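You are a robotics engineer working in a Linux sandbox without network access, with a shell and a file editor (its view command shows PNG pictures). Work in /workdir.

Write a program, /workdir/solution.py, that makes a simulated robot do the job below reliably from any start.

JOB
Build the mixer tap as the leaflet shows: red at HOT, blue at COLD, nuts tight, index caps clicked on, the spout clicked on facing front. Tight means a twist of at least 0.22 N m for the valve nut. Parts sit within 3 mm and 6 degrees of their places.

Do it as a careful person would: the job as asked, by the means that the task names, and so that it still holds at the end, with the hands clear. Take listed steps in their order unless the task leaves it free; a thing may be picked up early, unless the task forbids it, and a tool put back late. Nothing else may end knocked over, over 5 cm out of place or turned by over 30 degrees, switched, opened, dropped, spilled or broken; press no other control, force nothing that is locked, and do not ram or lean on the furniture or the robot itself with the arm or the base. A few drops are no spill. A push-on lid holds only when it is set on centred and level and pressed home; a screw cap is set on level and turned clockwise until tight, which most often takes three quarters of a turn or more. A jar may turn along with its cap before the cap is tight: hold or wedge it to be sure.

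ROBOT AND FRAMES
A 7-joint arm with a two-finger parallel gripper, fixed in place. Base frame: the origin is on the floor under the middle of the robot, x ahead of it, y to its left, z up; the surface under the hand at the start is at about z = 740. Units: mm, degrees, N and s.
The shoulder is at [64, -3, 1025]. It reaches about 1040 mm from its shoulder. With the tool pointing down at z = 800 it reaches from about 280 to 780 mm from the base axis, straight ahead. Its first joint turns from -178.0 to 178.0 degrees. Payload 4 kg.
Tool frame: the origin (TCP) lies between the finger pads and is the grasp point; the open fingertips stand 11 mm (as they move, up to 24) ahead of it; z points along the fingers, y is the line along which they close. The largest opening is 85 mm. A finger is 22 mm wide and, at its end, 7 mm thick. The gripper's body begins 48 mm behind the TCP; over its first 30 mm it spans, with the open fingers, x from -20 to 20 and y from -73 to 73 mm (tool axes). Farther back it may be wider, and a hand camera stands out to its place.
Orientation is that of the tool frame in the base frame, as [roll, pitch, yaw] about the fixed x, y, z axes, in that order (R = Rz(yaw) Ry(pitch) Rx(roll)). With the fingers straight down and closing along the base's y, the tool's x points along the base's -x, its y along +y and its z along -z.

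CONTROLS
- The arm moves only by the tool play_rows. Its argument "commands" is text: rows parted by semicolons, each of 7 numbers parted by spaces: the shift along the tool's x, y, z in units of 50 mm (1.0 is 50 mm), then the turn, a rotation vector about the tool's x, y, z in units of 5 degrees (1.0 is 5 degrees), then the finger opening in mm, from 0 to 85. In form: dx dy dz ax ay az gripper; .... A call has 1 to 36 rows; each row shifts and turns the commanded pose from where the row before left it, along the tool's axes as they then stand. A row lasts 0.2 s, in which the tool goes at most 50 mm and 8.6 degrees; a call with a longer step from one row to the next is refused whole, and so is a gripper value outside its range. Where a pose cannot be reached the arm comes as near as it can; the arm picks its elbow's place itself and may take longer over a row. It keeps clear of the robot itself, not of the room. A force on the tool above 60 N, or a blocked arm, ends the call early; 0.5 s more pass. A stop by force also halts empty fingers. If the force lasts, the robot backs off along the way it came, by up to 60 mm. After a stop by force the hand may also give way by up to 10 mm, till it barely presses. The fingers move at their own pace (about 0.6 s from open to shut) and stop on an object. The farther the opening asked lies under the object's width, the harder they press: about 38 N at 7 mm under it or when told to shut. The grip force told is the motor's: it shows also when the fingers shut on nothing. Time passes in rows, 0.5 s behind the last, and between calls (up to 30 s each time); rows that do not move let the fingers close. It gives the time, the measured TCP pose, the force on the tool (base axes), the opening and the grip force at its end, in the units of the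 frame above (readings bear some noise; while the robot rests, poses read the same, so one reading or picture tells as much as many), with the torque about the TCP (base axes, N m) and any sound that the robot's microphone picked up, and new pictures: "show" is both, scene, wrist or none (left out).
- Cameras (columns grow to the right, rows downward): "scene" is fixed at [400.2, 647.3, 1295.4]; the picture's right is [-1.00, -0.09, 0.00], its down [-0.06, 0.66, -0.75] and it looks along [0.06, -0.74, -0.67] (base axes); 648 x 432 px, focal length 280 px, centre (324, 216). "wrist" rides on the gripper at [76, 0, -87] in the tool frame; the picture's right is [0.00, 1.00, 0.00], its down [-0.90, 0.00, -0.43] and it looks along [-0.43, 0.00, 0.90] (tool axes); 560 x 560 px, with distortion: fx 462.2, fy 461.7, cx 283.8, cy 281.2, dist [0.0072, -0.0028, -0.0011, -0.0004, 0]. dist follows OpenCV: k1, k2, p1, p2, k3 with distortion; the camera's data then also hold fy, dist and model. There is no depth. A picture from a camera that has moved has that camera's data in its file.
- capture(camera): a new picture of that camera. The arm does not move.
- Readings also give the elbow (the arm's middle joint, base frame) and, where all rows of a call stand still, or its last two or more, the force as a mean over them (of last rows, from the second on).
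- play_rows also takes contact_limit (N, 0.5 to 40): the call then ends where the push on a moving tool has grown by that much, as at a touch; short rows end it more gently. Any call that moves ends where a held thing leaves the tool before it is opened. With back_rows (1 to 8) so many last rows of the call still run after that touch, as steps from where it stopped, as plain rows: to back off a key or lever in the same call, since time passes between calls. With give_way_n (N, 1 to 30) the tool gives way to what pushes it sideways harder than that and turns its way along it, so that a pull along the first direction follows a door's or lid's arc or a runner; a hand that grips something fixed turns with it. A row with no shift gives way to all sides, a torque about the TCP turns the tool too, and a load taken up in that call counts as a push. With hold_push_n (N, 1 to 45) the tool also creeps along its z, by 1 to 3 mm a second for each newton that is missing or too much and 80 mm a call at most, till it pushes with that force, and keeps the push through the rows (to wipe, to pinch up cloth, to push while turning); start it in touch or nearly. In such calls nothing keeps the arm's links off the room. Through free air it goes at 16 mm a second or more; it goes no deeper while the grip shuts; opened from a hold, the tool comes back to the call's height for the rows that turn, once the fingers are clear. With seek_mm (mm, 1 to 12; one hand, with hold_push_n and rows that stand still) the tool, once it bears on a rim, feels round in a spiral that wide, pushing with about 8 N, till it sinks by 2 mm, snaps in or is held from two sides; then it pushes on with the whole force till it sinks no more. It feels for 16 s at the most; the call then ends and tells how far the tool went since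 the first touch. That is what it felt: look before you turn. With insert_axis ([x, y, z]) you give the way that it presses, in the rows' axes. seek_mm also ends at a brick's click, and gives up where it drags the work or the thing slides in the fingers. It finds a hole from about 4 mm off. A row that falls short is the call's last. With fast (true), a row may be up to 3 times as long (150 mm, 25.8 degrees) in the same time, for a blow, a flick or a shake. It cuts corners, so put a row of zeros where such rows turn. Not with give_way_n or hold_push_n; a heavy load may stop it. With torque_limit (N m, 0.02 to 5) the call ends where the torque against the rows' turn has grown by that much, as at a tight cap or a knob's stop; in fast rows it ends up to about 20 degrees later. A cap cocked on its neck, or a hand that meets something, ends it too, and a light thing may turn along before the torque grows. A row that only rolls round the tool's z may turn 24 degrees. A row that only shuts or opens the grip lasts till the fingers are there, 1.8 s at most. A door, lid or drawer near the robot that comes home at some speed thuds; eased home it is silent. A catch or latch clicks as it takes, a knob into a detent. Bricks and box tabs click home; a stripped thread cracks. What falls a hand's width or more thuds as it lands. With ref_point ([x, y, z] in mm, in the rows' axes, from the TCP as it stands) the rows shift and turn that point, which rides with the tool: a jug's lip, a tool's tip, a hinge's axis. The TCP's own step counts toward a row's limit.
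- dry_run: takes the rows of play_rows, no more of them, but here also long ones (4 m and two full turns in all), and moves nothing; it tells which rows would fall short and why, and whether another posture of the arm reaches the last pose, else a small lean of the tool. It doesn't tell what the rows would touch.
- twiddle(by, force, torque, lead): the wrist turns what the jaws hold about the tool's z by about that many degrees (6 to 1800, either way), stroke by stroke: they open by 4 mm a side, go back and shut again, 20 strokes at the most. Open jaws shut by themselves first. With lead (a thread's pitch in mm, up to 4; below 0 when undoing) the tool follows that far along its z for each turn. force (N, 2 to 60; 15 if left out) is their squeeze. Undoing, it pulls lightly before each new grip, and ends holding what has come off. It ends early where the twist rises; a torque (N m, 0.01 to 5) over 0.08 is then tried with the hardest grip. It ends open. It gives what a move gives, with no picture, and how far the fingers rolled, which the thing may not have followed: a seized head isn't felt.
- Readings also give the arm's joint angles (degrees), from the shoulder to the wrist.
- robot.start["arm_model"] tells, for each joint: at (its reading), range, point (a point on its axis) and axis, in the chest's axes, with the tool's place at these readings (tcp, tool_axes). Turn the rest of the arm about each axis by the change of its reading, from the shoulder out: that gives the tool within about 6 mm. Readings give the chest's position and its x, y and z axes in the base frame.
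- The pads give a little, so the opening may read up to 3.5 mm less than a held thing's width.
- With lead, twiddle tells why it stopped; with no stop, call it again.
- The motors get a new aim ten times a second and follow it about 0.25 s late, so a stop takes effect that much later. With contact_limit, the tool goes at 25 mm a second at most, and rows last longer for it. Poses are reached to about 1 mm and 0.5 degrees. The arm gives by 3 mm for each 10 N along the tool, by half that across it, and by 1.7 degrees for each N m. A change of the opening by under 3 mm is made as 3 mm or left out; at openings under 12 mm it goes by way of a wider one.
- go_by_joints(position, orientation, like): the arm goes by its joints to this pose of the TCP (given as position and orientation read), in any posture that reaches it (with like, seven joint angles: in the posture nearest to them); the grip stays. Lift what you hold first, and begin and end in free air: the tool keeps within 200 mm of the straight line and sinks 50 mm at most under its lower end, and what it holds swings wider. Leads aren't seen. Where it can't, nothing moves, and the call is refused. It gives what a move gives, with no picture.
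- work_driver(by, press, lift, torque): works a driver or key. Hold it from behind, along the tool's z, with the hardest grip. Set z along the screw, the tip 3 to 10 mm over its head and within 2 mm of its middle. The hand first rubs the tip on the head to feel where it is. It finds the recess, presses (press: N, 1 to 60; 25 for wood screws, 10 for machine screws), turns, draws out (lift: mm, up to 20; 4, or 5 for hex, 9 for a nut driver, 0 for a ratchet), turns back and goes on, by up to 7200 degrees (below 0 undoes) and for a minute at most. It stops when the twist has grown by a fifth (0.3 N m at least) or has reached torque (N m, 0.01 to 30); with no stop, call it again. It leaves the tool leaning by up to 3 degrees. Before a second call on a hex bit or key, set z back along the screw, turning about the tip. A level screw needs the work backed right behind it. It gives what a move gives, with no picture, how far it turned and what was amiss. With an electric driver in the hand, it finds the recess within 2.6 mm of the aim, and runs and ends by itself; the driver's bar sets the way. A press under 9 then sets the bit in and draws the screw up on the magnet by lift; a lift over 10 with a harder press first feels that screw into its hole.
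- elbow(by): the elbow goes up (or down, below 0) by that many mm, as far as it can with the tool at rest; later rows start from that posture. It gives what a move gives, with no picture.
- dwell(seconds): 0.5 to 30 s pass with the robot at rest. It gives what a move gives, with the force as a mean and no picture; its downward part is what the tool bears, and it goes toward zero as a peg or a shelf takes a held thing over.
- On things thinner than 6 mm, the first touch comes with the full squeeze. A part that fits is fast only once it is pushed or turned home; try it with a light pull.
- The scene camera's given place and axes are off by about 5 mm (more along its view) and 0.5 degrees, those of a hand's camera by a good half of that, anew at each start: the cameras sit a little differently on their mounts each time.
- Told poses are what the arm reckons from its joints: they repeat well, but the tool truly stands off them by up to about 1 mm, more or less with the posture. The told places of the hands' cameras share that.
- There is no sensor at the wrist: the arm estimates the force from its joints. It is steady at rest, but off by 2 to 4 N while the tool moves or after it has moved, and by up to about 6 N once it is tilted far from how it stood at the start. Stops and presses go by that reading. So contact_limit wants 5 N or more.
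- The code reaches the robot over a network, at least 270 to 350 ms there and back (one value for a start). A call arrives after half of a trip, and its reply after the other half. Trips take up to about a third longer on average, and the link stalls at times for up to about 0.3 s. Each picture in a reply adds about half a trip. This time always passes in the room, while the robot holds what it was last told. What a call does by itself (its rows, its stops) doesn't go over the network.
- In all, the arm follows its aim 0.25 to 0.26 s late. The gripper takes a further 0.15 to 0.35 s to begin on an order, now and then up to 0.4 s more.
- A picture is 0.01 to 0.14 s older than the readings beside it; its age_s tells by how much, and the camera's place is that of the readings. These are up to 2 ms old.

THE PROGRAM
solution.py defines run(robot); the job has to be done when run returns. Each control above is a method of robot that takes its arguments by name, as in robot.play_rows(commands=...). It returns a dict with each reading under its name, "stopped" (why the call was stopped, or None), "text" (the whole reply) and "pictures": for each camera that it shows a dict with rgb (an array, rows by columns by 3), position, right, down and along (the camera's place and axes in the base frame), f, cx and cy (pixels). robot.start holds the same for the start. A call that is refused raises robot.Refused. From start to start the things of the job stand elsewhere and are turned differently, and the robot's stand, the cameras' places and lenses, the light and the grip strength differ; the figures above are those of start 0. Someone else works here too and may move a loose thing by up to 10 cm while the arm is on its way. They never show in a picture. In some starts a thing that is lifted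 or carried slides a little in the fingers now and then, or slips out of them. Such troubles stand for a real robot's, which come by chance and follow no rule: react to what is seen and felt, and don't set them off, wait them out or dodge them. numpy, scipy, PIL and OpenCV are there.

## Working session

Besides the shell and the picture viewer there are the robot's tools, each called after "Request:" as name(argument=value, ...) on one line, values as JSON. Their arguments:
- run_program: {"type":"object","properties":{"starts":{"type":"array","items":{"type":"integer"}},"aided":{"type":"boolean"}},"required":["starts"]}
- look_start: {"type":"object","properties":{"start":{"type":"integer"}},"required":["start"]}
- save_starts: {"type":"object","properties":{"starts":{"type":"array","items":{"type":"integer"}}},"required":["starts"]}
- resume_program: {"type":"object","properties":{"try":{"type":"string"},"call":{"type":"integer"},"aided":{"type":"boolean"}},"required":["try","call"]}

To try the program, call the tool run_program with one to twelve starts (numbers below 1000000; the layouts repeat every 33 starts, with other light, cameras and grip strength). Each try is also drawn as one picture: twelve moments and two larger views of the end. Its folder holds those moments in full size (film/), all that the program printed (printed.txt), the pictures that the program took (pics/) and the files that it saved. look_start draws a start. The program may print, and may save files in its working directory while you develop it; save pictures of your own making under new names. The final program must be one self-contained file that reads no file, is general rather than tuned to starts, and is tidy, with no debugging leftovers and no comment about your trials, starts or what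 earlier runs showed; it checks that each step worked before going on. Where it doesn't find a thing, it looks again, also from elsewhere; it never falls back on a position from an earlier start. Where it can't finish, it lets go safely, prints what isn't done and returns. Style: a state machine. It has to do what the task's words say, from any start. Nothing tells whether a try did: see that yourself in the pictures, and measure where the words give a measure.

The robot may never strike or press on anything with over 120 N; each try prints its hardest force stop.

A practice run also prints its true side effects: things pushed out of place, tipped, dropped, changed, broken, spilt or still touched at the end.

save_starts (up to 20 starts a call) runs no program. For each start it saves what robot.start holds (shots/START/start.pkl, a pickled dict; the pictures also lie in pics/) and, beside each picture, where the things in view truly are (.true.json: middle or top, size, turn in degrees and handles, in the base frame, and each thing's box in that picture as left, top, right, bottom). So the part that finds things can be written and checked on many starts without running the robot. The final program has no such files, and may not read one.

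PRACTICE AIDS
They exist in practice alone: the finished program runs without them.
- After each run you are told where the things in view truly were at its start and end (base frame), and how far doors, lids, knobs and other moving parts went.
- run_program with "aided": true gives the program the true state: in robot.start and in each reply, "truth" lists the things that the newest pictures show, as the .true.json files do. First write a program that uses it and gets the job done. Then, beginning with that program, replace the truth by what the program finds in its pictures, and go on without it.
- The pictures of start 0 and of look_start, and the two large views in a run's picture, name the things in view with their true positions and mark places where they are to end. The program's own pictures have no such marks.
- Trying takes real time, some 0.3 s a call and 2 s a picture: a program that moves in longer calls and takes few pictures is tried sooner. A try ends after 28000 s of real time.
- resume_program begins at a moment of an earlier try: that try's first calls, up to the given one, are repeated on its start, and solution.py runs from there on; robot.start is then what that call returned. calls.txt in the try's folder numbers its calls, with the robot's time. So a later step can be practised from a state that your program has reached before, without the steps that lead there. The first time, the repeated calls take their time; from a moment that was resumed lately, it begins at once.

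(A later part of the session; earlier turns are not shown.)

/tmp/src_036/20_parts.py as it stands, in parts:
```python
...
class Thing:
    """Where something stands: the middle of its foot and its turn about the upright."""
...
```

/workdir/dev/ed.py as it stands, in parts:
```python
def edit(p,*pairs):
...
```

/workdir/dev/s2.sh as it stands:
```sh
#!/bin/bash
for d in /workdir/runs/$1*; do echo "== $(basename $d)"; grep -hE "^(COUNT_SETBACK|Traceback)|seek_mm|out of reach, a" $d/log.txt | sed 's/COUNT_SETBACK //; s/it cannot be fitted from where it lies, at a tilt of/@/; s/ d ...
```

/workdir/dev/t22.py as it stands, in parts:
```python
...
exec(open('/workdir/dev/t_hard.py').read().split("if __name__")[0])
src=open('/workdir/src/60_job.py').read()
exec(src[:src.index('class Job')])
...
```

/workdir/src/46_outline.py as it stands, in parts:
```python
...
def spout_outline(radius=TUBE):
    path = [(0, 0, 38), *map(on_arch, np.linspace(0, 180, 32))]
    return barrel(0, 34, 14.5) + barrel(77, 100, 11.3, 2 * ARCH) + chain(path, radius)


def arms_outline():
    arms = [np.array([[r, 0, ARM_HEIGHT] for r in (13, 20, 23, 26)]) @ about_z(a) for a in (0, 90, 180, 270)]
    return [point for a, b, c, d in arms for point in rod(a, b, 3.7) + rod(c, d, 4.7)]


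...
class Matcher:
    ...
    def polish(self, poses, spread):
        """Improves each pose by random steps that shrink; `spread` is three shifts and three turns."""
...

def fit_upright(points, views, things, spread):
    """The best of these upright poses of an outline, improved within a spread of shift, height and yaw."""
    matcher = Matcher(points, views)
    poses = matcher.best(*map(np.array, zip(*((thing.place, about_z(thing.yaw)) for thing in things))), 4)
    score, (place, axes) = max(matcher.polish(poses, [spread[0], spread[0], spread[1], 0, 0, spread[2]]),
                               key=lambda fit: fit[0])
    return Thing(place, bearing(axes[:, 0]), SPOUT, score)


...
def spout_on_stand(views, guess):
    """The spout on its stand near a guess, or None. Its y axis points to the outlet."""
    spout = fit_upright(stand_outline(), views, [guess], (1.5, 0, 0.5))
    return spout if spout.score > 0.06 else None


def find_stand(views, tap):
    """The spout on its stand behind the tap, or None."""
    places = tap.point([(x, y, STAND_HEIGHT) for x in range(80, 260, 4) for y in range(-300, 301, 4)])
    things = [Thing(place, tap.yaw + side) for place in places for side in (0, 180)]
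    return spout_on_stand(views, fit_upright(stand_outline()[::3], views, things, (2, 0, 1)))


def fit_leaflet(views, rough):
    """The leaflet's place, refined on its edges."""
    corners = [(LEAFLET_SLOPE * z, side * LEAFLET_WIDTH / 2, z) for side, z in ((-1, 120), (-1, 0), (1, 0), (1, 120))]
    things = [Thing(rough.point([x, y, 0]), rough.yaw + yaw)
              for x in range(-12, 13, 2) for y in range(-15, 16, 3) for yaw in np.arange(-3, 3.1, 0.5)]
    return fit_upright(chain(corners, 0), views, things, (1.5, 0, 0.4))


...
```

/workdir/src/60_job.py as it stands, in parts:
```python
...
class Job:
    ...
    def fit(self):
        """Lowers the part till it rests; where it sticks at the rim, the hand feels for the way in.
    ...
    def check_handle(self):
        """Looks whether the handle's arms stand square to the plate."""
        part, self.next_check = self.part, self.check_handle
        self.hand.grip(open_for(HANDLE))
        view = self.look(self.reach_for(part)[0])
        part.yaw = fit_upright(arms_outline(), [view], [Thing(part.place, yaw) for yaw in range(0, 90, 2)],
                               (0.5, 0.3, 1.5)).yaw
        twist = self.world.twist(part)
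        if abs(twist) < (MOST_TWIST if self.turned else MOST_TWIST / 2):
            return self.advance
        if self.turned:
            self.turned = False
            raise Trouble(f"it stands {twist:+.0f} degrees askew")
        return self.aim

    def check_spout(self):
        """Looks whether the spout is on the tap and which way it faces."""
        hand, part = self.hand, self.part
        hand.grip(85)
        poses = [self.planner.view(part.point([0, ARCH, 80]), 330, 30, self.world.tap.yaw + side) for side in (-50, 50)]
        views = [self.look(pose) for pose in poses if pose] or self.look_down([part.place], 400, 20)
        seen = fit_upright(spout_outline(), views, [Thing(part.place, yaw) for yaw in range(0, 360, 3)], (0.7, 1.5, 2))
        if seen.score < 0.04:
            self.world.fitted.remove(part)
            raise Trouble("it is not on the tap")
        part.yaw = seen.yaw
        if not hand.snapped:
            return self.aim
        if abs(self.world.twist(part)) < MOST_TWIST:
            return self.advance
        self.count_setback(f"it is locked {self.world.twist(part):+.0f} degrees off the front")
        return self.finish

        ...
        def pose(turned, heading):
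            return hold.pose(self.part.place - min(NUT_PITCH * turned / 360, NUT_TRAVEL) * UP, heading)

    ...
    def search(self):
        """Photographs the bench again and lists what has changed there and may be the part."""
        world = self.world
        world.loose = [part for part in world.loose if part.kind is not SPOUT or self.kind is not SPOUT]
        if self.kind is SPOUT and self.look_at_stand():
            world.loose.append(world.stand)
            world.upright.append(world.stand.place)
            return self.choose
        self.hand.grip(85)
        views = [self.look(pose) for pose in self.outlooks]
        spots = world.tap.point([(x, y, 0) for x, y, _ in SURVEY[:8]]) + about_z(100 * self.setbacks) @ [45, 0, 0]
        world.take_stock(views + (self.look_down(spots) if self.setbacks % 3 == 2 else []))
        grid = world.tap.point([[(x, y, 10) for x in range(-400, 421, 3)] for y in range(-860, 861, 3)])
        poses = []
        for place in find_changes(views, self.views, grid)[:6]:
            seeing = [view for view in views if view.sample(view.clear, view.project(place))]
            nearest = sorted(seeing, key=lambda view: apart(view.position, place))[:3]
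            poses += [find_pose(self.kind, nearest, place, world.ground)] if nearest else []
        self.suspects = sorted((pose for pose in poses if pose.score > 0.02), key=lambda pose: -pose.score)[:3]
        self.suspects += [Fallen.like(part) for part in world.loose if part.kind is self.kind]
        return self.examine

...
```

```bash
cd /workdir; cat > /tmp/e.py <<'E'
exec(open('/workdir/dev/ed.py').read())
edit('src/46_outline.py',
('''def fit_upright(points, views, things, spread):
    """The best of these upright poses of an outline, improved within a spread of shift, height and yaw."""''',
'''def fit_upright(points, views, things, shift, height, yaw, tilt=0.0):
    """The best of these upright poses of an outline, improved within about these spreads."""'''),
('''    score, (place, axes) = max(matcher.polish(poses, [spread[0], spread[0], spread[1], 0, 0, spread[2]]),
                               key=lambda fit: fit[0])
''','''    score, (place, axes) = max(matcher.polish(poses, [shift, shift, height, tilt, tilt, yaw]), key=lambda fit: fit[0])
'''),
('[guess], (1.5, 0, 0.5))','[guess], 1.5, 0, 0.5)'),
('things, (2, 0, 1)))','things, 2, 0, 1))'),
('things, (1.5, 0, 0.4))','things, 1.5, 0, 0.4)'),
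('''def find_stand(views, tap):''','''def spout_on_tap(views, place):
    """The spout on the tap, or None. Till it has clicked, it sags a little towards its outlet."""
    spout = fit_upright(spout_outline(), views, [Thing(place, yaw) for yaw in range(0, 360, 3)], 1, 1.5, 2, 1)
    return spout if spout.score > 0.015 else None


def find_stand(views, tap):'''))
edit('src/60_job.py',
('''        part.yaw = fit_upright(arms_outline(), [view], [Thing(part.place, yaw) for yaw in range(0, 90, 2)],
                               (0.5, 0.3, 1.5)).yaw
''','''        turns = [Thing(part.place, yaw) for yaw in range(0, 90, 2)]
        part.yaw = fit_upright(arms_outline(), [view], turns, 0.5, 0.3, 1.5).yaw
'''),
('''        seen = fit_upright(spout_outline(), views, [Thing(part.place, yaw) for yaw in range(0, 360, 3)], (0.7, 1.5, 2))
        if seen.score < 0.04:
''','''        seen = spout_on_tap(views, part.place)
        if not seen:
'''),
('''        self.suspects = sorted((pose for pose in poses if pose.score > 0.02), key=lambda pose: -pose.score)[:3]
''','''        least = 0.03 - 0.01 * self.setbacks     # the longer it takes, the fainter the likeness that gets a closer look
        self.suspects = sorted((pose for pose in poses if pose.score > least), key=lambda pose: -pose.score)[:3]
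'''))
E
python /tmp/e.py; grep -n "fit_upright" src/*.py; dev/build.sh; awk 'length>120' src/*.py; cat src/45_find.py; sed -n 110,200p src/40_eye.py
```

```text
src/46_outline.py:212:def fit_upright(points, views, things, shift, height, yaw, tilt=0.0):
src/46_outline.py:228:    spout = fit_upright(stand_outline(), views, [guess], 1.5, 0, 0.5)
src/46_outline.py:234:    spout = fit_upright(spout_outline(), views, [Thing(place, yaw) for yaw in range(0, 360, 3)], 1, 1.5, 2, 1)
src/46_outline.py:242:    return spout_on_stand(views, fit_upright(stand_outline()[::3], views, things, 2, 0, 1))
src/46_outline.py:250:    return fit_upright(chain(corners, 0), views, things, 1.5, 0, 0.4)
src/60_job.py:341:        part.yaw = fit_upright(arms_outline(), [view], turns, 0.5, 0.3, 1.5).yaw
2130 solution.py


# ---------------------------------------------------------------- finding things in pictures

SURE = 0.42     # least score of a sighting


def part_scores(patch, kind, foot=0.0):
    """How well each cell of a patch shows a part of this kind standing upright: 0 to 1."""
    cues = [patch.rims([rim]) for rim in kind.level_rims(foot)]
    top = foot + kind.rims[0][0]
    if kind is HANDLE:
        cues = [(cues[0] + cues[1]) / 2, np.minimum(6 * np.abs(patch.spokes(foot + ARM_HEIGHT, 14, 24)), 1)]
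    elif kind in (RED_VALVE, BLUE_VALVE):
        cues.append(np.minimum(1.4 * patch.tint(kind.colour, top, 6.5, 9.5), 1))
    elif kind.colour:
        cues.append(patch.tint(kind.colour, top, 0, 6) ** 3 * (1 - 4 * patch.tint(kind.colour, top, 11.5, 13)))
    else:
        cues = [cues[0] * (0.6 + 0.4 * cues[1])]
    return np.prod(np.maximum(cues, 0), axis=0) ** (1 / len(cues))


def strongest(things):
    """Of things that claim the same spot, only the best seen is kept."""
    kept = []
    for thing in sorted(things, key=lambda t: -t.score):
        if all(apart(thing.place, k.place) > 0.75 * (thing.kind.shape[0][0] + k.kind.shape[0][0]) for k in kept):
            kept.append(thing)
    return kept


def find_parts(view, half):
    """The small parts that stand on the bench in a view, each to about a millimetre."""
    patch = Patch(view, view.middle(), half)
    found = strongest([Thing(place, 0.0, kind, score) for kind in SMALL_KINDS
                       for score, _, place in patch.peaks(part_scores(patch, kind), SURE)])
    for part in found:
        if part.kind is HANDLE:
            part.yaw = handle_yaw(view, part.place)
    return found


def find_again(view, part):
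    """The part near where it was, measured on its rims, or None. Here a faint sight of it is enough."""
    patch = Patch(view, part.place, 55)
    for _, _, place in patch.peaks(part_scores(patch, part.kind), 0.55 * SURE):
        if apart(place, part.place) < 20:
            place = locate(view, Thing(place), part.kind.level_rims())
            return Thing(place, handle_yaw(view, place) if part.kind is HANDLE else 0.0)
    return None


def handle_yaw(view, foot):
    spokes = Patch(view, foot, 30).spokes(foot[2] - BENCH + ARM_HEIGHT, 14, 24)
    return float(np.degrees(np.angle(spokes[30, 30])) / 4)


def locate(view, thing, rims, spread=(3, 3, 0.01)):
    """The thing's place, refined on its rims."""
    points, outward = rim_points(rims)
    points, outward = thing.point(points), outward @ about_z(thing.yaw).T
    return thing.place + adjust([view], lambda x, _: (points + x, outward), np.zeros(3), spread)[0]


def find_sockets(view):
    patch = Patch(view, view.middle(), 340)
    return [place for _, _, place in patch.peaks(patch.rims(SOCKET_RIMS), 0.45)[:4]]


def plate_between(first, second):
    """The plate that two sockets would stand on, its front towards the robot."""
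    middle, across = (first + second) / 2, bearing(first - second) + 90
    return Thing(middle, wrap(across - bearing(middle), 180) + bearing(middle))


def hot_side(view, tap):
    """The side of the red label (+1 left, -1 right), or None if the two labels do not show."""
    for hot in (1, -1):
        shares = []
        for colour, side in (("red", hot), ("blue", -hot)):
            label = tap.point([(LABEL[0] + x, side * SOCKET_Y + y, LABEL[1])
                               for x in range(-8, 9, 2) for y in range(-18, 19, 2)])
            shares.append(tinted(view.sample(view.light, view.project(label)), colour).mean())
        if np.mean(shares) > 0.17:
            return hot
    return None


def find_leaflet(views, tap):
    """The middle of the leaflet's lower edge and the way it leans, or None. Paper is greyer than wood."""
    front = tap.point([(x, y, 0) for x in range(-200, -70, 10) for y in range(-200, 201, 10)])
    maps = []
    for view in views:
        warmth = cv2.blur(view.light[..., 0] - view.light[..., 2], (5, 5))
        maps.append((warmth, view.project(front)))
    wood = np.median(np.concatenate([view.sample(warmth, pixels)[view.sample(view.clear, pixels) > 0]
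                                     for view, (warmth, pixels) in zip(views, maps)]))
    paper = [np.clip((wood - 0.14 - warmth) / 0.06, -1, 1) * view.clear for view, (warmth, _) in zip(views, maps)]
    half = LEAFLET_WIDTH / 2
    outline = ([((LEAFLET_SLOPE * 15, y, 15), (-15, y, 0)) for y in np.linspace(15 - half, half - 15, 12)]
               + [((LEAFLET_SLOPE * z, side * (half - 12), z), (LEAFLET_SLOPE * z, side * (half + 12), z))
                  for side in (-1, 1) for z in (15, 40, 65, 90)])
    inside, outside = np.array(outline, float).transpose(1, 0, 2)

    def best_fit(xs, ys, yaws):
        places = tap.point([(x, y, 0) for x in xs for y in ys])
        fits = []
        for yaw in yaws:
            within, without = (places[:, None] + points @ about_z(yaw).T for points in (inside, outside))
            score = sum((view.sample(image, view.project(within)) - view.sample(image, view.project(without)))
                        .mean(1) for view, image in zip(views, paper))
            near = score >= score.max() - 0.03
            fits.append(Thing(places[near].mean(0), yaw, score=score.max()))
        return max(fits, key=lambda thing: thing.score)

    rough = best_fit(np.arange(0, 420, 14), np.arange(-600, 601, 14), tap.yaw + np.arange(-30, 31, 4))
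    x, y, _ = tap.local(rough.place)
    steps = np.arange(-21, 22, 3)
    leaflet = best_fit(x + steps, y + steps, rough.yaw + np.arange(-4, 4.1, 1))
    return leaflet if leaflet.score > 1 else None


def calibrate(views, tap):
    """Fits the camera's mount and the tap's place together. Returns the mount, the tap and the fit's share."""
    points, outward = rim_points(BODY_RIMS)

    def model(x, view):
        view.remount(x[4:])
        rotation = about_z(x[3])
        return points @ rotation.T + x[:3], outward @ rotation.T

    x, share = adjust(views, model, [*tap.place, tap.yaw] + [0] * 6, [3, 3, 1, 1, 3, 3, 3, 0.3, 0.3, 0.3],
                      (7, 6, 5, 4, 3, 2, 1.5, 1, 0.7))
    return x[4:], Thing(x[:3], x[3]), share
    def rims(self, rims, yaw=0.0):
        """Mean score of rims (x, y, height, radius) of a thing that is turned by yaw."""
        scores = [self.rim(about_z(yaw) @ rim[:3], rim[3]) for rim in np.array(rims, float)]
        return np.mean([(score + cv2.dilate(score, np.ones((3, 3), np.uint8))) / 2 for score in scores], axis=0)

    def tint(self, colour, height, inner, outer):
        """The share of a ring that has this colour."""
        light, clear = self.at([0, 0, height])[2:]
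        return self.match(tinted(light, colour) * clear, self.ring(inner, outer)[0])

    def spokes(self, height, inner, outer):
        """How strongly four spokes show; a complex score whose phase is four times their direction."""
        cosine, sine = self.at([0, 0, height])[:2]
        weight, angle = self.ring(inner, outer)
        total = 0
        for part, wave in ((1, np.cos(4 * angle)), (1j, np.sin(4 * angle))):
            total = total - part * (self.match(cosine, weight * wave * np.cos(2 * angle))
                                    + self.match(sine, weight * wave * np.sin(2 * angle)))
        return total

    def peaks(self, score, least):
        """(score, cell, place on the bench) of the local maxima, best first."""
        rows, columns = np.nonzero((score >= least) & (score == cv2.dilate(score, np.ones((15, 15), np.uint8))))
        found = [(float(score[r, c]), (r, c), self.centre + [c - self.half, r - self.half, 0])
                 for r, c in zip(rows, columns)]
        return sorted(found, key=lambda peak: -peak[0])


def tinted(light, colour):
    """How surely each pixel is red or blue, from 0 to 1."""
    red, green, blue = np.moveaxis(light, -1, 0)
    excess = red - 2 * green + blue - 0.15 if colour == "red" else blue - red - 0.1
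    if colour == "red":
        excess = np.minimum(excess, red - green - 0.15)
    return np.clip(excess / 0.15, 0, 1)


def rim_points(rims):
    """Points round rims (x, y, height, radius), and the outward direction at each."""
    points, outward = [], []
    for x, y, height, radius in rims:
        angles = np.linspace(0, 2 * np.pi, int(np.clip(4 * radius, 24, 64)), endpoint=False)
        outward.append(np.column_stack([np.cos(angles), np.sin(angles), 0 * angles]))
        points.append([x, y, height] + radius * outward[-1])
    return np.vstack(points), np.vstack(outward)


def find_edges(view, points, outward, reach):
    """The strongest edge within `reach` mm across a rim at each point: its pixel, normal and weight."""
    pixels = view.project(points)
    tangent = view.project(points + np.cross(UP, outward)) - pixels
    normal = unit(tangent[:, ::-1] * [1, -1])
    scale = view.lens[0, 0] / np.linalg.norm(points.mean(0) - view.position)
    steps = np.arange(-1, 1.01, 1 / 12) * (max(reach * scale, 1.5) + 0.5)
    across = pixels[:, None] + steps[:, None] * normal[:, None]

    def slope(direction):
        ahead, behind = (view.sample(view.light, across + k * direction[:, None]) for k in (0.7, -0.7))
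        return np.sum((ahead - behind) ** 2, axis=-1)

    strength = np.sqrt(np.maximum(slope(normal) - slope(unit(tangent)), 0))
    best = np.clip(strength.argmax(1), 1, len(steps) - 2)
    before, peak, after = (strength[np.arange(len(best)), best + k] for k in (-1, 0, 1))
    shift = steps[best] + (steps[1] - steps[0]) * np.clip(
        (before - after) / np.minimum(2 * (before - 2 * peak + after), -1e-6), -1, 1)
    seen = view.sample(view.clear, across).min(1) * (peak >= np.maximum(before, after))
    return pixels + shift[:, None] * normal, normal, seen * np.clip(peak / 0.15, 0, 1) ** 2


def adjust(views, model, guess, spread, reaches=(3.0, 1.5, 1.0, 0.7)):
    """Fits parameters so that a model's rims lie on the edges in the views.

    model(parameters, view) gives the rims' points and outward directions; `spread` says how far
    each parameter may be off its guess. Returns them and the share of the points that found an edge.
    """
    guess, spread = np.array(guess, float), np.array(spread, float)
    best = guess
    for reach in reaches:
        edges = [find_edges(view, *model(best, view), reach) for view in views]

        def misses(parameters):
            return [np.sum((view.project(model(parameters, view)[0]) - pixels) * normal, axis=1)
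                    for view, (pixels, normal, _) in zip(views, edges)]

        weights = np.concatenate([weight for _, _, weight in edges])
        best = least_squares(lambda x: np.r_[np.concatenate(misses(x)) * weights, 0.3 * (x - guess) / spread],
                             best, loss="cauchy", f_scale=0.4 + 0.3 * reach, x_scale=spread, max_nfev=8).x
    return best, float(np.mean(weights * (np.abs(np.concatenate(misses(best))) < 1.2)))
```

Request:
run_program(starts=[231,232,233,234,235,236,237,238,239,240,241,242])

```text
start 231: the program ran to its end; ended at 1169 s after 452 calls; force stops 0; side effects: none; picture: runs/040_start231/film.png
truly, at the start (base frame, mm): red valve middle [458.0, 119.0, 771.0], turned -128.0 degrees; valve shroud middle [424.0, 226.0, 753.0], turned 11.0 degrees; cross handle middle [429.0, 372.0, 750.0], turned 91.0 degrees; blue valve middle [471.0, -58.0, 771.0], turned -66.0 degrees; valve shroud middle [702.0, -152.0, 753.0], turned 119.0 degrees; cross handle middle [531.0, -302.0, 750.0], turned -68.0 degrees; bearing ring middle [502.0, 372.0, 744.0], turned 25.0 degrees; spout collar middle [677.0, -292.0, 747.0], turned 158.0 degrees; valve nut middle [706.0, 217.0, 748.0], turned -81.0 degrees; red index cap middle [593.0, 324.0, 747.0], turned 133.0 degrees; valve nut middle [625.0, -183.0, 748.0], turned -113.0 degrees; blue index cap middle [534.0, -125.0, 747.0], turned -47.0 degrees; swan neck spout middle [725.0, 4.0, 838.0], turned 180.0 degrees
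truly, at the end (base frame, mm): valve shroud middle [600.0, -20.0, 813.0], turned -48.0 degrees; cross handle middle [600.0, 160.0, 836.0], turned 90.0 degrees; valve shroud middle [600.0, 161.0, 813.0], turned 162.0 degrees; cross handle middle [600.0, -20.0, 836.0], turned -90.0 degrees; spout collar middle [600.0, 71.0, 815.0], turned -124.0 degrees; red index cap middle [601.0, 160.0, 855.0], turned 118.0 degrees; blue index cap middle [600.0, -20.0, 855.0], turned 19.0 degrees; swan neck spout middle [541.0, 70.0, 908.0], turned -90.0 degrees
calls 452 sim 1168.7 real 789 0 calls 452 sim 1168.7 real 789

start 232: the program ran to its end; ended at 1207 s after 457 calls; force stops 0; side effects: none; picture: runs/040_start232/film.png
truly, at the start (base frame, mm): red valve middle [698.0, 138.0, 771.0], turned 172.0 degrees; valve shroud middle [591.0, 397.0, 753.0], turned 133.0 degrees; cross handle middle [458.0, 226.0, 750.0], turned -1.0 degrees; blue valve middle [388.0, -235.0, 771.0], turned 62.0 degrees; valve shroud middle [405.0, 38.0, 753.0], turned -45.0 degrees; cross handle middle [793.0, -145.0, 750.0], turned -162.0 degrees; bearing ring middle [679.0, 302.0, 744.0], turned -103.0 degrees; spout collar middle [571.0, -317.0, 747.0], turned -82.0 degrees; valve nut middle [534.0, 228.0, 748.0], turned -67.0 degrees; valve nut middle [549.0, -179.0, 748.0], turned -113.0 degrees; blue index cap middle [473.0, -167.0, 747.0], turned 98.0 degrees; swan neck spout middle [675.0, -46.0, 838.0], turned 180.0 degrees
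truly, at the end (base frame, mm): valve shroud middle [549.0, 110.0, 813.0], turned 128.0 degrees; cross handle middle [550.0, 111.0, 836.0], turned 0.0 degrees; valve shroud middle [550.0, -69.0, 813.0], turned -78.0 degrees; cross handle middle [550.0, -69.0, 836.0], turned -180.0 degrees; spout collar middle [550.0, 21.0, 815.0], turned 4.0 degrees; red index cap middle [550.0, 110.0, 855.0], turned -94.0 degrees; blue index cap middle [550.0, -70.0, 855.0], turned -176.0 degrees; swan neck spout middle [491.0, 20.0, 908.0], turned -90.0 degrees
calls 457 sim 1206.8 real 800 0 calls 457 sim 1206.8 real 800

start 233: the program ran to its end; ended at 1312 s after 516 calls; force stops 0; side effects: none; picture: runs/040_start233/film.png
truly, at the start (base frame, mm): red valve middle [666.0, 354.0, 771.0], turned -31.0 degrees; valve shroud middle [467.0, 164.0, 753.0], turned -107.0 degrees; cross handle middle [413.0, 317.0, 750.0], turned 21.0 degrees; blue valve middle [638.0, -352.0, 771.0], turned -37.0 degrees; valve shroud middle [726.0, -132.0, 753.0], turned -139.0 degrees; cross handle middle [506.0, -126.0, 750.0], turned 120.0 degrees; bearing ring middle [546.0, 258.0, 744.0], turned 114.0 degrees; spout collar middle [503.0, -260.0, 747.0], turned 103.0 degrees; valve nut middle [692.0, 287.0, 748.0], turned -83.0 degrees; red index cap middle [536.0, 349.0, 747.0], turned -137.0 degrees; valve nut middle [652.0, -130.0, 748.0], turned -84.0 degrees; blue index cap middle [575.0, -217.0, 747.0], turned -63.0 degrees; swan neck spout middle [725.0, 4.0, 838.0], turned 180.0 degrees
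truly, at the end (base frame, mm): valve shroud middle [600.0, 160.0, 813.0], turned -100.0 degrees; cross handle middle [600.0, -20.0, 836.0], turned -90.0 degrees; valve shroud middle [599.0, -20.0, 813.0], turned -110.0 degrees; cross handle middle [600.0, 160.0, 836.0], turned 179.0 degrees; spout collar middle [600.0, 71.0, 815.0], turned -173.0 degrees; red index cap middle [600.0, 160.0, 855.0], turned -162.0 degrees; blue index cap middle [600.0, -20.0, 855.0], turned -42.0 degrees; swan neck spout middle [541.0, 70.0, 908.0], turned -90.0 degrees
calls 516 sim 1311.8 real 890 0 calls 516 sim 1311.8 real 890

start 234: the program ran to its end; ended at 1432 s after 545 calls; force stops 0; side effects: none; picture: runs/040_start234/film.png
truly, at the start (base frame, mm): red valve middle [725.0, 232.0, 771.0], turned -68.0 degrees; valve shroud middle [686.0, 91.0, 753.0], turned 38.0 degrees; cross handle middle [436.0, 100.0, 750.0], turned 149.0 degrees; blue valve middle [738.0, -179.0, 771.0], turned 77.0 degrees; valve shroud middle [421.0, 10.0, 753.0], turned 159.0 degrees; cross handle middle [629.0, -274.0, 750.0], turned 68.0 degrees; bearing ring middle [493.0, 359.0, 744.0], turned -134.0 degrees; spout collar middle [729.0, -341.0, 747.0], turned -12.0 degrees; valve nut middle [554.0, 223.0, 748.0], turned -93.0 degrees; red index cap middle [607.0, 238.0, 747.0], turned -113.0 degrees; valve nut middle [556.0, -185.0, 748.0], turned -79.0 degrees; swan neck spout middle [725.0, -46.0, 838.0], turned -180.0 degrees
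truly, at the end (base frame, mm): valve shroud middle [601.0, -70.0, 813.0], turned 20.0 degrees; cross handle middle [601.0, 111.0, 836.0], turned 180.0 degrees; valve shroud middle [600.0, 111.0, 813.0], turned 163.0 degrees; cross handle middle [600.0, -70.0, 836.0], turned 90.0 degrees; spout collar middle [599.0, 20.0, 815.0], turned 69.0 degrees; red index cap middle [600.0, 111.0, 855.0], turned -125.0 degrees; blue index cap middle [601.0, -70.0, 855.0], turned 109.0 degrees; swan neck spout middle [541.0, 20.0, 908.0], turned -90.0 degrees
calls 544 sim 1431.7 real 912 0 calls 544 sim 1431.7 real 912

start 235: the program ran to its end; ended at 1369 s after 517 calls; force stops 0; side effects: none; picture: runs/040_start235/film.png
truly, at the start (base frame, mm): red valve middle [526.0, 232.0, 771.0], turned 165.0 degrees; valve shroud middle [600.0, 427.0, 753.0], turned -100.0 degrees; cross handle middle [731.0, 262.0, 750.0], turned 169.0 degrees; blue valve middle [868.0, -263.0, 771.0], turned 139.0 degrees; valve shroud middle [729.0, 153.0, 753.0], turned 140.0 degrees; cross handle middle [576.0, -289.0, 750.0], turned -163.0 degrees; bearing ring middle [815.0, 429.0, 744.0], turned 68.0 degrees; spout collar middle [472.0, -154.0, 747.0], turned -139.0 degrees; valve nut middle [620.0, 278.0, 748.0], turned -22.0 degrees; red index cap middle [659.0, 361.0, 747.0], turned -116.0 degrees; valve nut middle [598.0, -167.0, 748.0], turned -99.0 degrees; blue index cap middle [474.0, -76.0, 747.0], turned 113.0 degrees; swan neck spout middle [725.0, 4.0, 838.0], turned -180.0 degrees
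truly, at the end (base frame, mm): valve shroud middle [600.0, 159.0, 813.0], turned -107.0 degrees; cross handle middle [601.0, -21.0, 836.0], turned 90.0 degrees; valve shroud middle [600.0, -21.0, 813.0], turned 67.0 degrees; cross handle middle [600.0, 159.0, 836.0], turned -90.0 degrees; spout collar middle [600.0, 69.0, 815.0], turned -65.0 degrees; red index cap middle [600.0, 160.0, 855.0], turned -126.0 degrees; blue index cap middle [600.0, -20.0, 855.0], turned 122.0 degrees; swan neck spout middle [541.0, 70.0, 908.0], turned -90.0 degrees
calls 517 sim 1368.6 real 896 0 calls 517 sim 1368.6 real 896

start 236: the program ran to its end; ended at 1208 s after 479 calls; force stops 0; side effects: none; picture: runs/040_start236/film.png
truly, at the start (base frame, mm): red valve middle [669.0, 129.0, 771.0], turned 26.0 degrees; valve shroud middle [391.0, 164.0, 753.0], turned 116.0 degrees; cross handle middle [666.0, 214.0, 750.0], turned -40.0 degrees; blue valve middle [719.0, -147.0, 771.0], turned -179.0 degrees; valve shroud middle [411.0, 5.0, 753.0], turned 123.0 degrees; cross handle middle [530.0, -270.0, 750.0], turned 159.0 degrees; bearing ring middle [666.0, 311.0, 744.0], turned 179.0 degrees; spout collar middle [638.0, -185.0, 747.0], turned 107.0 degrees; valve nut middle [579.0, 304.0, 748.0], turned -55.0 degrees; red index cap middle [475.0, 356.0, 747.0], turned -120.0 degrees; valve nut middle [450.0, -123.0, 748.0], turned -59.0 degrees; blue index cap middle [552.0, -143.0, 747.0], turned -81.0 degrees; swan neck spout middle [675.0, 4.0, 838.0], turned 180.0 degrees
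truly, at the end (base frame, mm): valve shroud middle [549.0, 160.0, 813.0], turned 121.0 degrees; cross handle middle [550.0, 160.0, 836.0], turned 0.0 degrees; valve shroud middle [550.0, -21.0, 813.0], turned 94.0 degrees; cross handle middle [550.0, -20.0, 836.0], turned 180.0 degrees; spout collar middle [549.0, 70.0, 815.0], turned 179.0 degrees; red index cap middle [549.0, 160.0, 855.0], turned -142.0 degrees; blue index cap middle [550.0, -20.0, 855.0], turned -68.0 degrees; swan neck spout middle [491.0, 70.0, 908.0], turned -90.0 degrees
calls 479 sim 1208.2 real 833 0 calls 479 sim 1208.2 real 833

start 237: the program ran to its end; ended at 1210 s after 474 calls; force stops 0; side effects: none; picture: runs/040_start237/film.png
truly, at the start (base frame, mm): red valve middle [279.0, -645.0, 771.0], turned -46.0 degrees; valve shroud middle [223.0, -446.0, 753.0], turned 120.0 degrees; cross handle middle [48.0, -428.0, 750.0], turned 14.0 degrees; blue valve middle [24.0, -339.0, 771.0], turned 94.0 degrees; valve shroud middle [-25.0, -779.0, 753.0], turned 53.0 degrees; cross handle middle [-146.0, -723.0, 750.0], turned -157.0 degrees; bearing ring middle [474.0, -688.0, 744.0], turned 171.0 degrees; spout collar middle [-255.0, -513.0, 747.0], turned -58.0 degrees; valve nut middle [331.0, -493.0, 748.0], turned 5.0 degrees; red index cap middle [394.0, -438.0, 747.0], turned 117.0 degrees; valve nut middle [-88.0, -461.0, 748.0], turned -163.0 degrees; blue index cap middle [-155.0, -525.0, 747.0], turned 160.0 degrees; swan neck spout middle [54.0, -675.0, 838.0], turned 90.0 degrees
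truly, at the end (base frame, mm): valve shroud middle [210.0, -550.0, 813.0], turned 129.0 degrees; cross handle middle [210.0, -551.0, 836.0], turned 90.0 degrees; valve shroud middle [31.0, -551.0, 813.0], turned 62.0 degrees; cross handle middle [30.0, -550.0, 836.0], turned 179.0 degrees; spout collar middle [120.0, -551.0, 815.0], turned 25.0 degrees; red index cap middle [210.0, -551.0, 855.0], turned 95.0 degrees; blue index cap middle [30.0, -550.0, 855.0], turned 179.0 degrees; swan neck spout middle [120.0, -491.0, 908.0], turned -180.0 degrees
calls 474 sim 1209.4 real 787 0 calls 474 sim 1209.4 real 787

start 238: the program ran to its end; ended at 1322 s after 518 calls; force stops 0; side effects: none; picture: runs/040_start238/film.png
truly, at the start (base frame, mm): red valve middle [450.0, -84.0, 771.0], turned -33.0 degrees; valve shroud middle [722.0, 217.0, 753.0], turned -84.0 degrees; cross handle middle [579.0, 370.0, 750.0], turned 121.0 degrees; blue valve middle [562.0, 165.0, 771.0], turned -108.0 degrees; valve shroud middle [492.0, -172.0, 753.0], turned 39.0 degrees; cross handle middle [331.0, -188.0, 750.0], turned 94.0 degrees; bearing ring middle [484.0, 260.0, 744.0], turned 33.0 degrees; spout collar middle [755.0, -359.0, 747.0], turned 137.0 degrees; valve nut middle [636.0, 169.0, 748.0], turned 13.0 degrees; red index cap middle [457.0, 100.0, 747.0], turned -164.0 degrees; valve nut middle [636.0, -246.0, 748.0], turned 178.0 degrees; blue index cap middle [567.0, -323.0, 747.0], turned -91.0 degrees; swan neck spout middle [725.0, -96.0, 838.0], turned 180.0 degrees
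truly, at the end (base frame, mm): valve shroud middle [600.0, -120.0, 813.0], turned -140.0 degrees; cross handle middle [600.0, -120.0, 836.0], turned 0.0 degrees; valve shroud middle [600.0, 61.0, 813.0], turned 86.0 degrees; cross handle middle [600.0, 60.0, 836.0], turned 180.0 degrees; spout collar middle [600.0, -30.0, 815.0], turned 102.0 degrees; red index cap middle [601.0, 60.0, 855.0], turned -172.0 degrees; blue index cap middle [600.0, -120.0, 855.0], turned -71.0 degrees; swan neck spout middle [541.0, -31.0, 908.0], turned -90.0 degrees
calls 518 sim 1322.2 real 888 0 calls 518 sim 1322.2 real 888

start 239: the program ran to its end; ended at 1324 s after 510 calls; force stops 0; side effects: none; picture: runs/040_start239/film.png
truly, at the start (base frame, mm): red valve middle [547.0, 104.0, 771.0], turned 72.0 degrees; valve shroud middle [497.0, 296.0, 753.0], turned 103.0 degrees; cross handle middle [697.0, 39.0, 750.0], turned -146.0 degrees; blue valve middle [454.0, -14.0, 771.0], turned 169.0 degrees; valve shroud middle [471.0, -199.0, 753.0], turned 99.0 degrees; cross handle middle [560.0, -407.0, 750.0], turned 136.0 degrees; bearing ring middle [703.0, -43.0, 744.0], turned -118.0 degrees; spout collar middle [348.0, -214.0, 747.0], turned -110.0 degrees; valve nut middle [635.0, 128.0, 748.0], turned 37.0 degrees; red index cap middle [612.0, 229.0, 747.0], turned -106.0 degrees; valve nut middle [661.0, -303.0, 748.0], turned -64.0 degrees; blue index cap middle [446.0, -311.0, 747.0], turned -106.0 degrees; swan neck spout middle [725.0, -146.0, 838.0], turned 180.0 degrees
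truly, at the end (base frame, mm): valve shroud middle [601.0, 10.0, 813.0], turned 95.0 degrees; cross handle middle [600.0, -170.0, 836.0], turned 180.0 degrees; valve shroud middle [601.0, -170.0, 813.0], turned 105.0 degrees; cross handle middle [600.0, 10.0, 836.0], turned 180.0 degrees; spout collar middle [601.0, -81.0, 815.0], turned -128.0 degrees; red index cap middle [600.0, 9.0, 855.0], turned -127.0 degrees; blue index cap middle [600.0, -171.0, 855.0], turned -84.0 degrees; swan neck spout middle [541.0, -80.0, 908.0], turned -90.0 degrees
calls 510 sim 1323.4 real 883 0 calls 510 sim 1323.4 real 883

start 240: the program ran to its end; ended at 1745 s after 639 calls; force stops 0; side effects: none; picture: runs/040_start240/film.png
truly, at the start (base frame, mm): red valve middle [380.0, 409.0, 771.0], turned 80.0 degrees; valve shroud middle [592.0, 426.0, 753.0], turned 84.0 degrees; cross handle middle [414.0, 323.0, 750.0], turned 45.0 degrees; blue valve middle [456.0, -24.0, 771.0], turned -45.0 degrees; valve shroud middle [417.0, 72.0, 753.0], turned -1.0 degrees; cross handle middle [665.0, -205.0, 750.0], turned 12.0 degrees; bearing ring middle [666.0, 208.0, 744.0], turned 86.0 degrees; spout collar middle [776.0, -155.0, 747.0], turned -91.0 degrees; valve nut middle [591.0, 295.0, 748.0], turned -108.0 degrees; red index cap middle [368.0, 190.0, 747.0], turned -74.0 degrees; valve nut middle [599.0, -134.0, 748.0], turned -92.0 degrees; blue index cap middle [401.0, -89.0, 747.0], turned -70.0 degrees; swan neck spout middle [675.0, 4.0, 838.0], turned -180.0 degrees
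truly, at the end (base frame, mm): valve shroud middle [551.0, 159.0, 813.0], turned 76.0 degrees; cross handle middle [550.0, -21.0, 836.0], turned 0.0 degrees; valve shroud middle [550.0, -21.0, 813.0], turned -41.0 degrees; cross handle middle [550.0, 160.0, 836.0], turned 90.0 degrees; spout collar middle [550.0, 69.0, 815.0], turned -22.0 degrees; red index cap middle [550.0, 160.0, 855.0], turned -168.0 degrees; blue index cap middle [550.0, -20.0, 855.0], turned -57.0 degrees; swan neck spout middle [491.0, 70.0, 908.0], turned -90.0 degrees
calls 638 sim 1744.5 real 1086 0 calls 638 sim 1744.5 real 1086

start 241: the program ran to its end; ended at 1157 s after 452 calls; force stops 0; side effects: none; picture: runs/040_start241/film.png
truly, at the start (base frame, mm): red valve middle [678.0, -173.0, 771.0], turned -65.0 degrees; valve shroud middle [443.0, 212.0, 753.0], turned 152.0 degrees; cross handle middle [373.0, 85.0, 750.0], turned 49.0 degrees; blue valve middle [359.0, -42.0, 771.0], turned 120.0 degrees; valve shroud middle [753.0, -340.0, 753.0], turned -156.0 degrees; cross handle middle [651.0, -287.0, 750.0], turned -48.0 degrees; bearing ring middle [604.0, 342.0, 744.0], turned 175.0 degrees; spout collar middle [418.0, -342.0, 747.0], turned 129.0 degrees; valve nut middle [575.0, 234.0, 748.0], turned -165.0 degrees; red index cap middle [501.0, 317.0, 747.0], turned -2.0 degrees; valve nut middle [477.0, -185.0, 748.0], turned -111.0 degrees; blue index cap middle [392.0, -133.0, 747.0], turned -79.0 degrees; swan neck spout middle [675.0, -46.0, 838.0], turned 180.0 degrees; leaflet middle [759.0, 271.0, 873.0], turned -92.0 degrees
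truly, at the end (base frame, mm): valve shroud middle [550.0, 110.0, 813.0], turned 156.0 degrees; cross handle middle [551.0, 110.0, 836.0], turned 90.0 degrees; valve shroud middle [549.0, -70.0, 813.0], turned -165.0 degrees; cross handle middle [550.0, -70.0, 836.0], turned -90.0 degrees; spout collar middle [551.0, 20.0, 815.0], turned 122.0 degrees; red index cap middle [551.0, 110.0, 855.0], turned -25.0 degrees; blue index cap middle [550.0, -70.0, 855.0], turned -66.0 degrees; swan neck spout middle [491.0, 20.0, 908.0], turned -90.0 degrees; leaflet middle [759.0, 271.0, 873.0], turned -92.0 degrees
calls 452 sim 1157.0 real 786 0 calls 452 sim 1157.0 real 786

start 242: the program ran to its end; ended at 1128 s after 449 calls; force stops 0; side effects: none; picture: runs/040_start242/film.png
truly, at the start (base frame, mm): red valve middle [683.0, 215.0, 771.0], turned -24.0 degrees; valve shroud middle [718.0, 394.0, 753.0], turned -2.0 degrees; cross handle middle [397.0, 43.0, 750.0], turned 159.0 degrees; blue valve middle [447.0, 116.0, 771.0], turned -157.0 degrees; valve shroud middle [789.0, 14.0, 753.0], turned -122.0 degrees; cross handle middle [494.0, -104.0, 750.0], turned 116.0 degrees; bearing ring middle [601.0, 434.0, 744.0], turned 79.0 degrees; spout collar middle [677.0, -271.0, 747.0], turned -59.0 degrees; valve nut middle [646.0, 281.0, 748.0], turned -104.0 degrees; red index cap middle [524.0, 337.0, 747.0], turned -85.0 degrees; valve nut middle [608.0, -154.0, 748.0], turned 159.0 degrees; blue index cap middle [563.0, -240.0, 747.0], turned 115.0 degrees; swan neck spout middle [725.0, 4.0, 838.0], turned 180.0 degrees
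truly, at the end (base frame, mm): valve shroud middle [600.0, 160.0, 813.0], turned 3.0 degrees; cross handle middle [600.0, -20.0, 836.0], turned 90.0 degrees; valve shroud middle [600.0, -19.0, 813.0], turned -163.0 degrees; cross handle middle [600.0, 160.0, 836.0], turned 180.0 degrees; spout collar middle [601.0, 70.0, 815.0], turned 17.0 degrees; red index cap middle [600.0, 160.0, 855.0], turned -104.0 degrees; blue index cap middle [600.0, -20.0, 855.0], turned 138.0 degrees; swan neck spout middle [541.0, 70.0, 908.0], turned -90.0 degrees
calls 449 sim 1128.0 real 776 0 calls 449 sim 1128.0 real 776
```

```bash
cd /workdir; dev/s2.sh 040 | paste - - | cut -c1-200; grep -ho "heard.*" runs/040*/log.txt | cut -c1-60 | sed 's/[0-9.]\+/N/g' | sort | uniq -c; cp -r src /tmp/src_040
```

```text
== 040_start231	
== 040_start232	
== 040_start233	 red cap hot the fingers closed to 0 mm, not on it |
== 040_start234	 red valve hot SLIP | red valve hot @ 90 |
== 040_start235	 red cap hot SLIP |
== 040_start236	
== 040_start237	
== 040_start238	 nut hot the fingers closed to 0 mm, not on it |
== 040_start239	 shroud hot SLIP |
== 040_start240	 SEEK 5 | nut hot SLIP | red cap hot SLIP | red cap hot @ 180 | red cap hot @ 87 |
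== 040_start241	
== 040_start242	
     13 heard: snap
     23 heard: snap | stopped in row N: TOUCH
      1 heard: thud | stopped in row N: the held thing left the too
      1 heard: thud | stopped in row N: the held thing left the tool
      1 heard: thud | stopped: the held thing left the tool; the com
```

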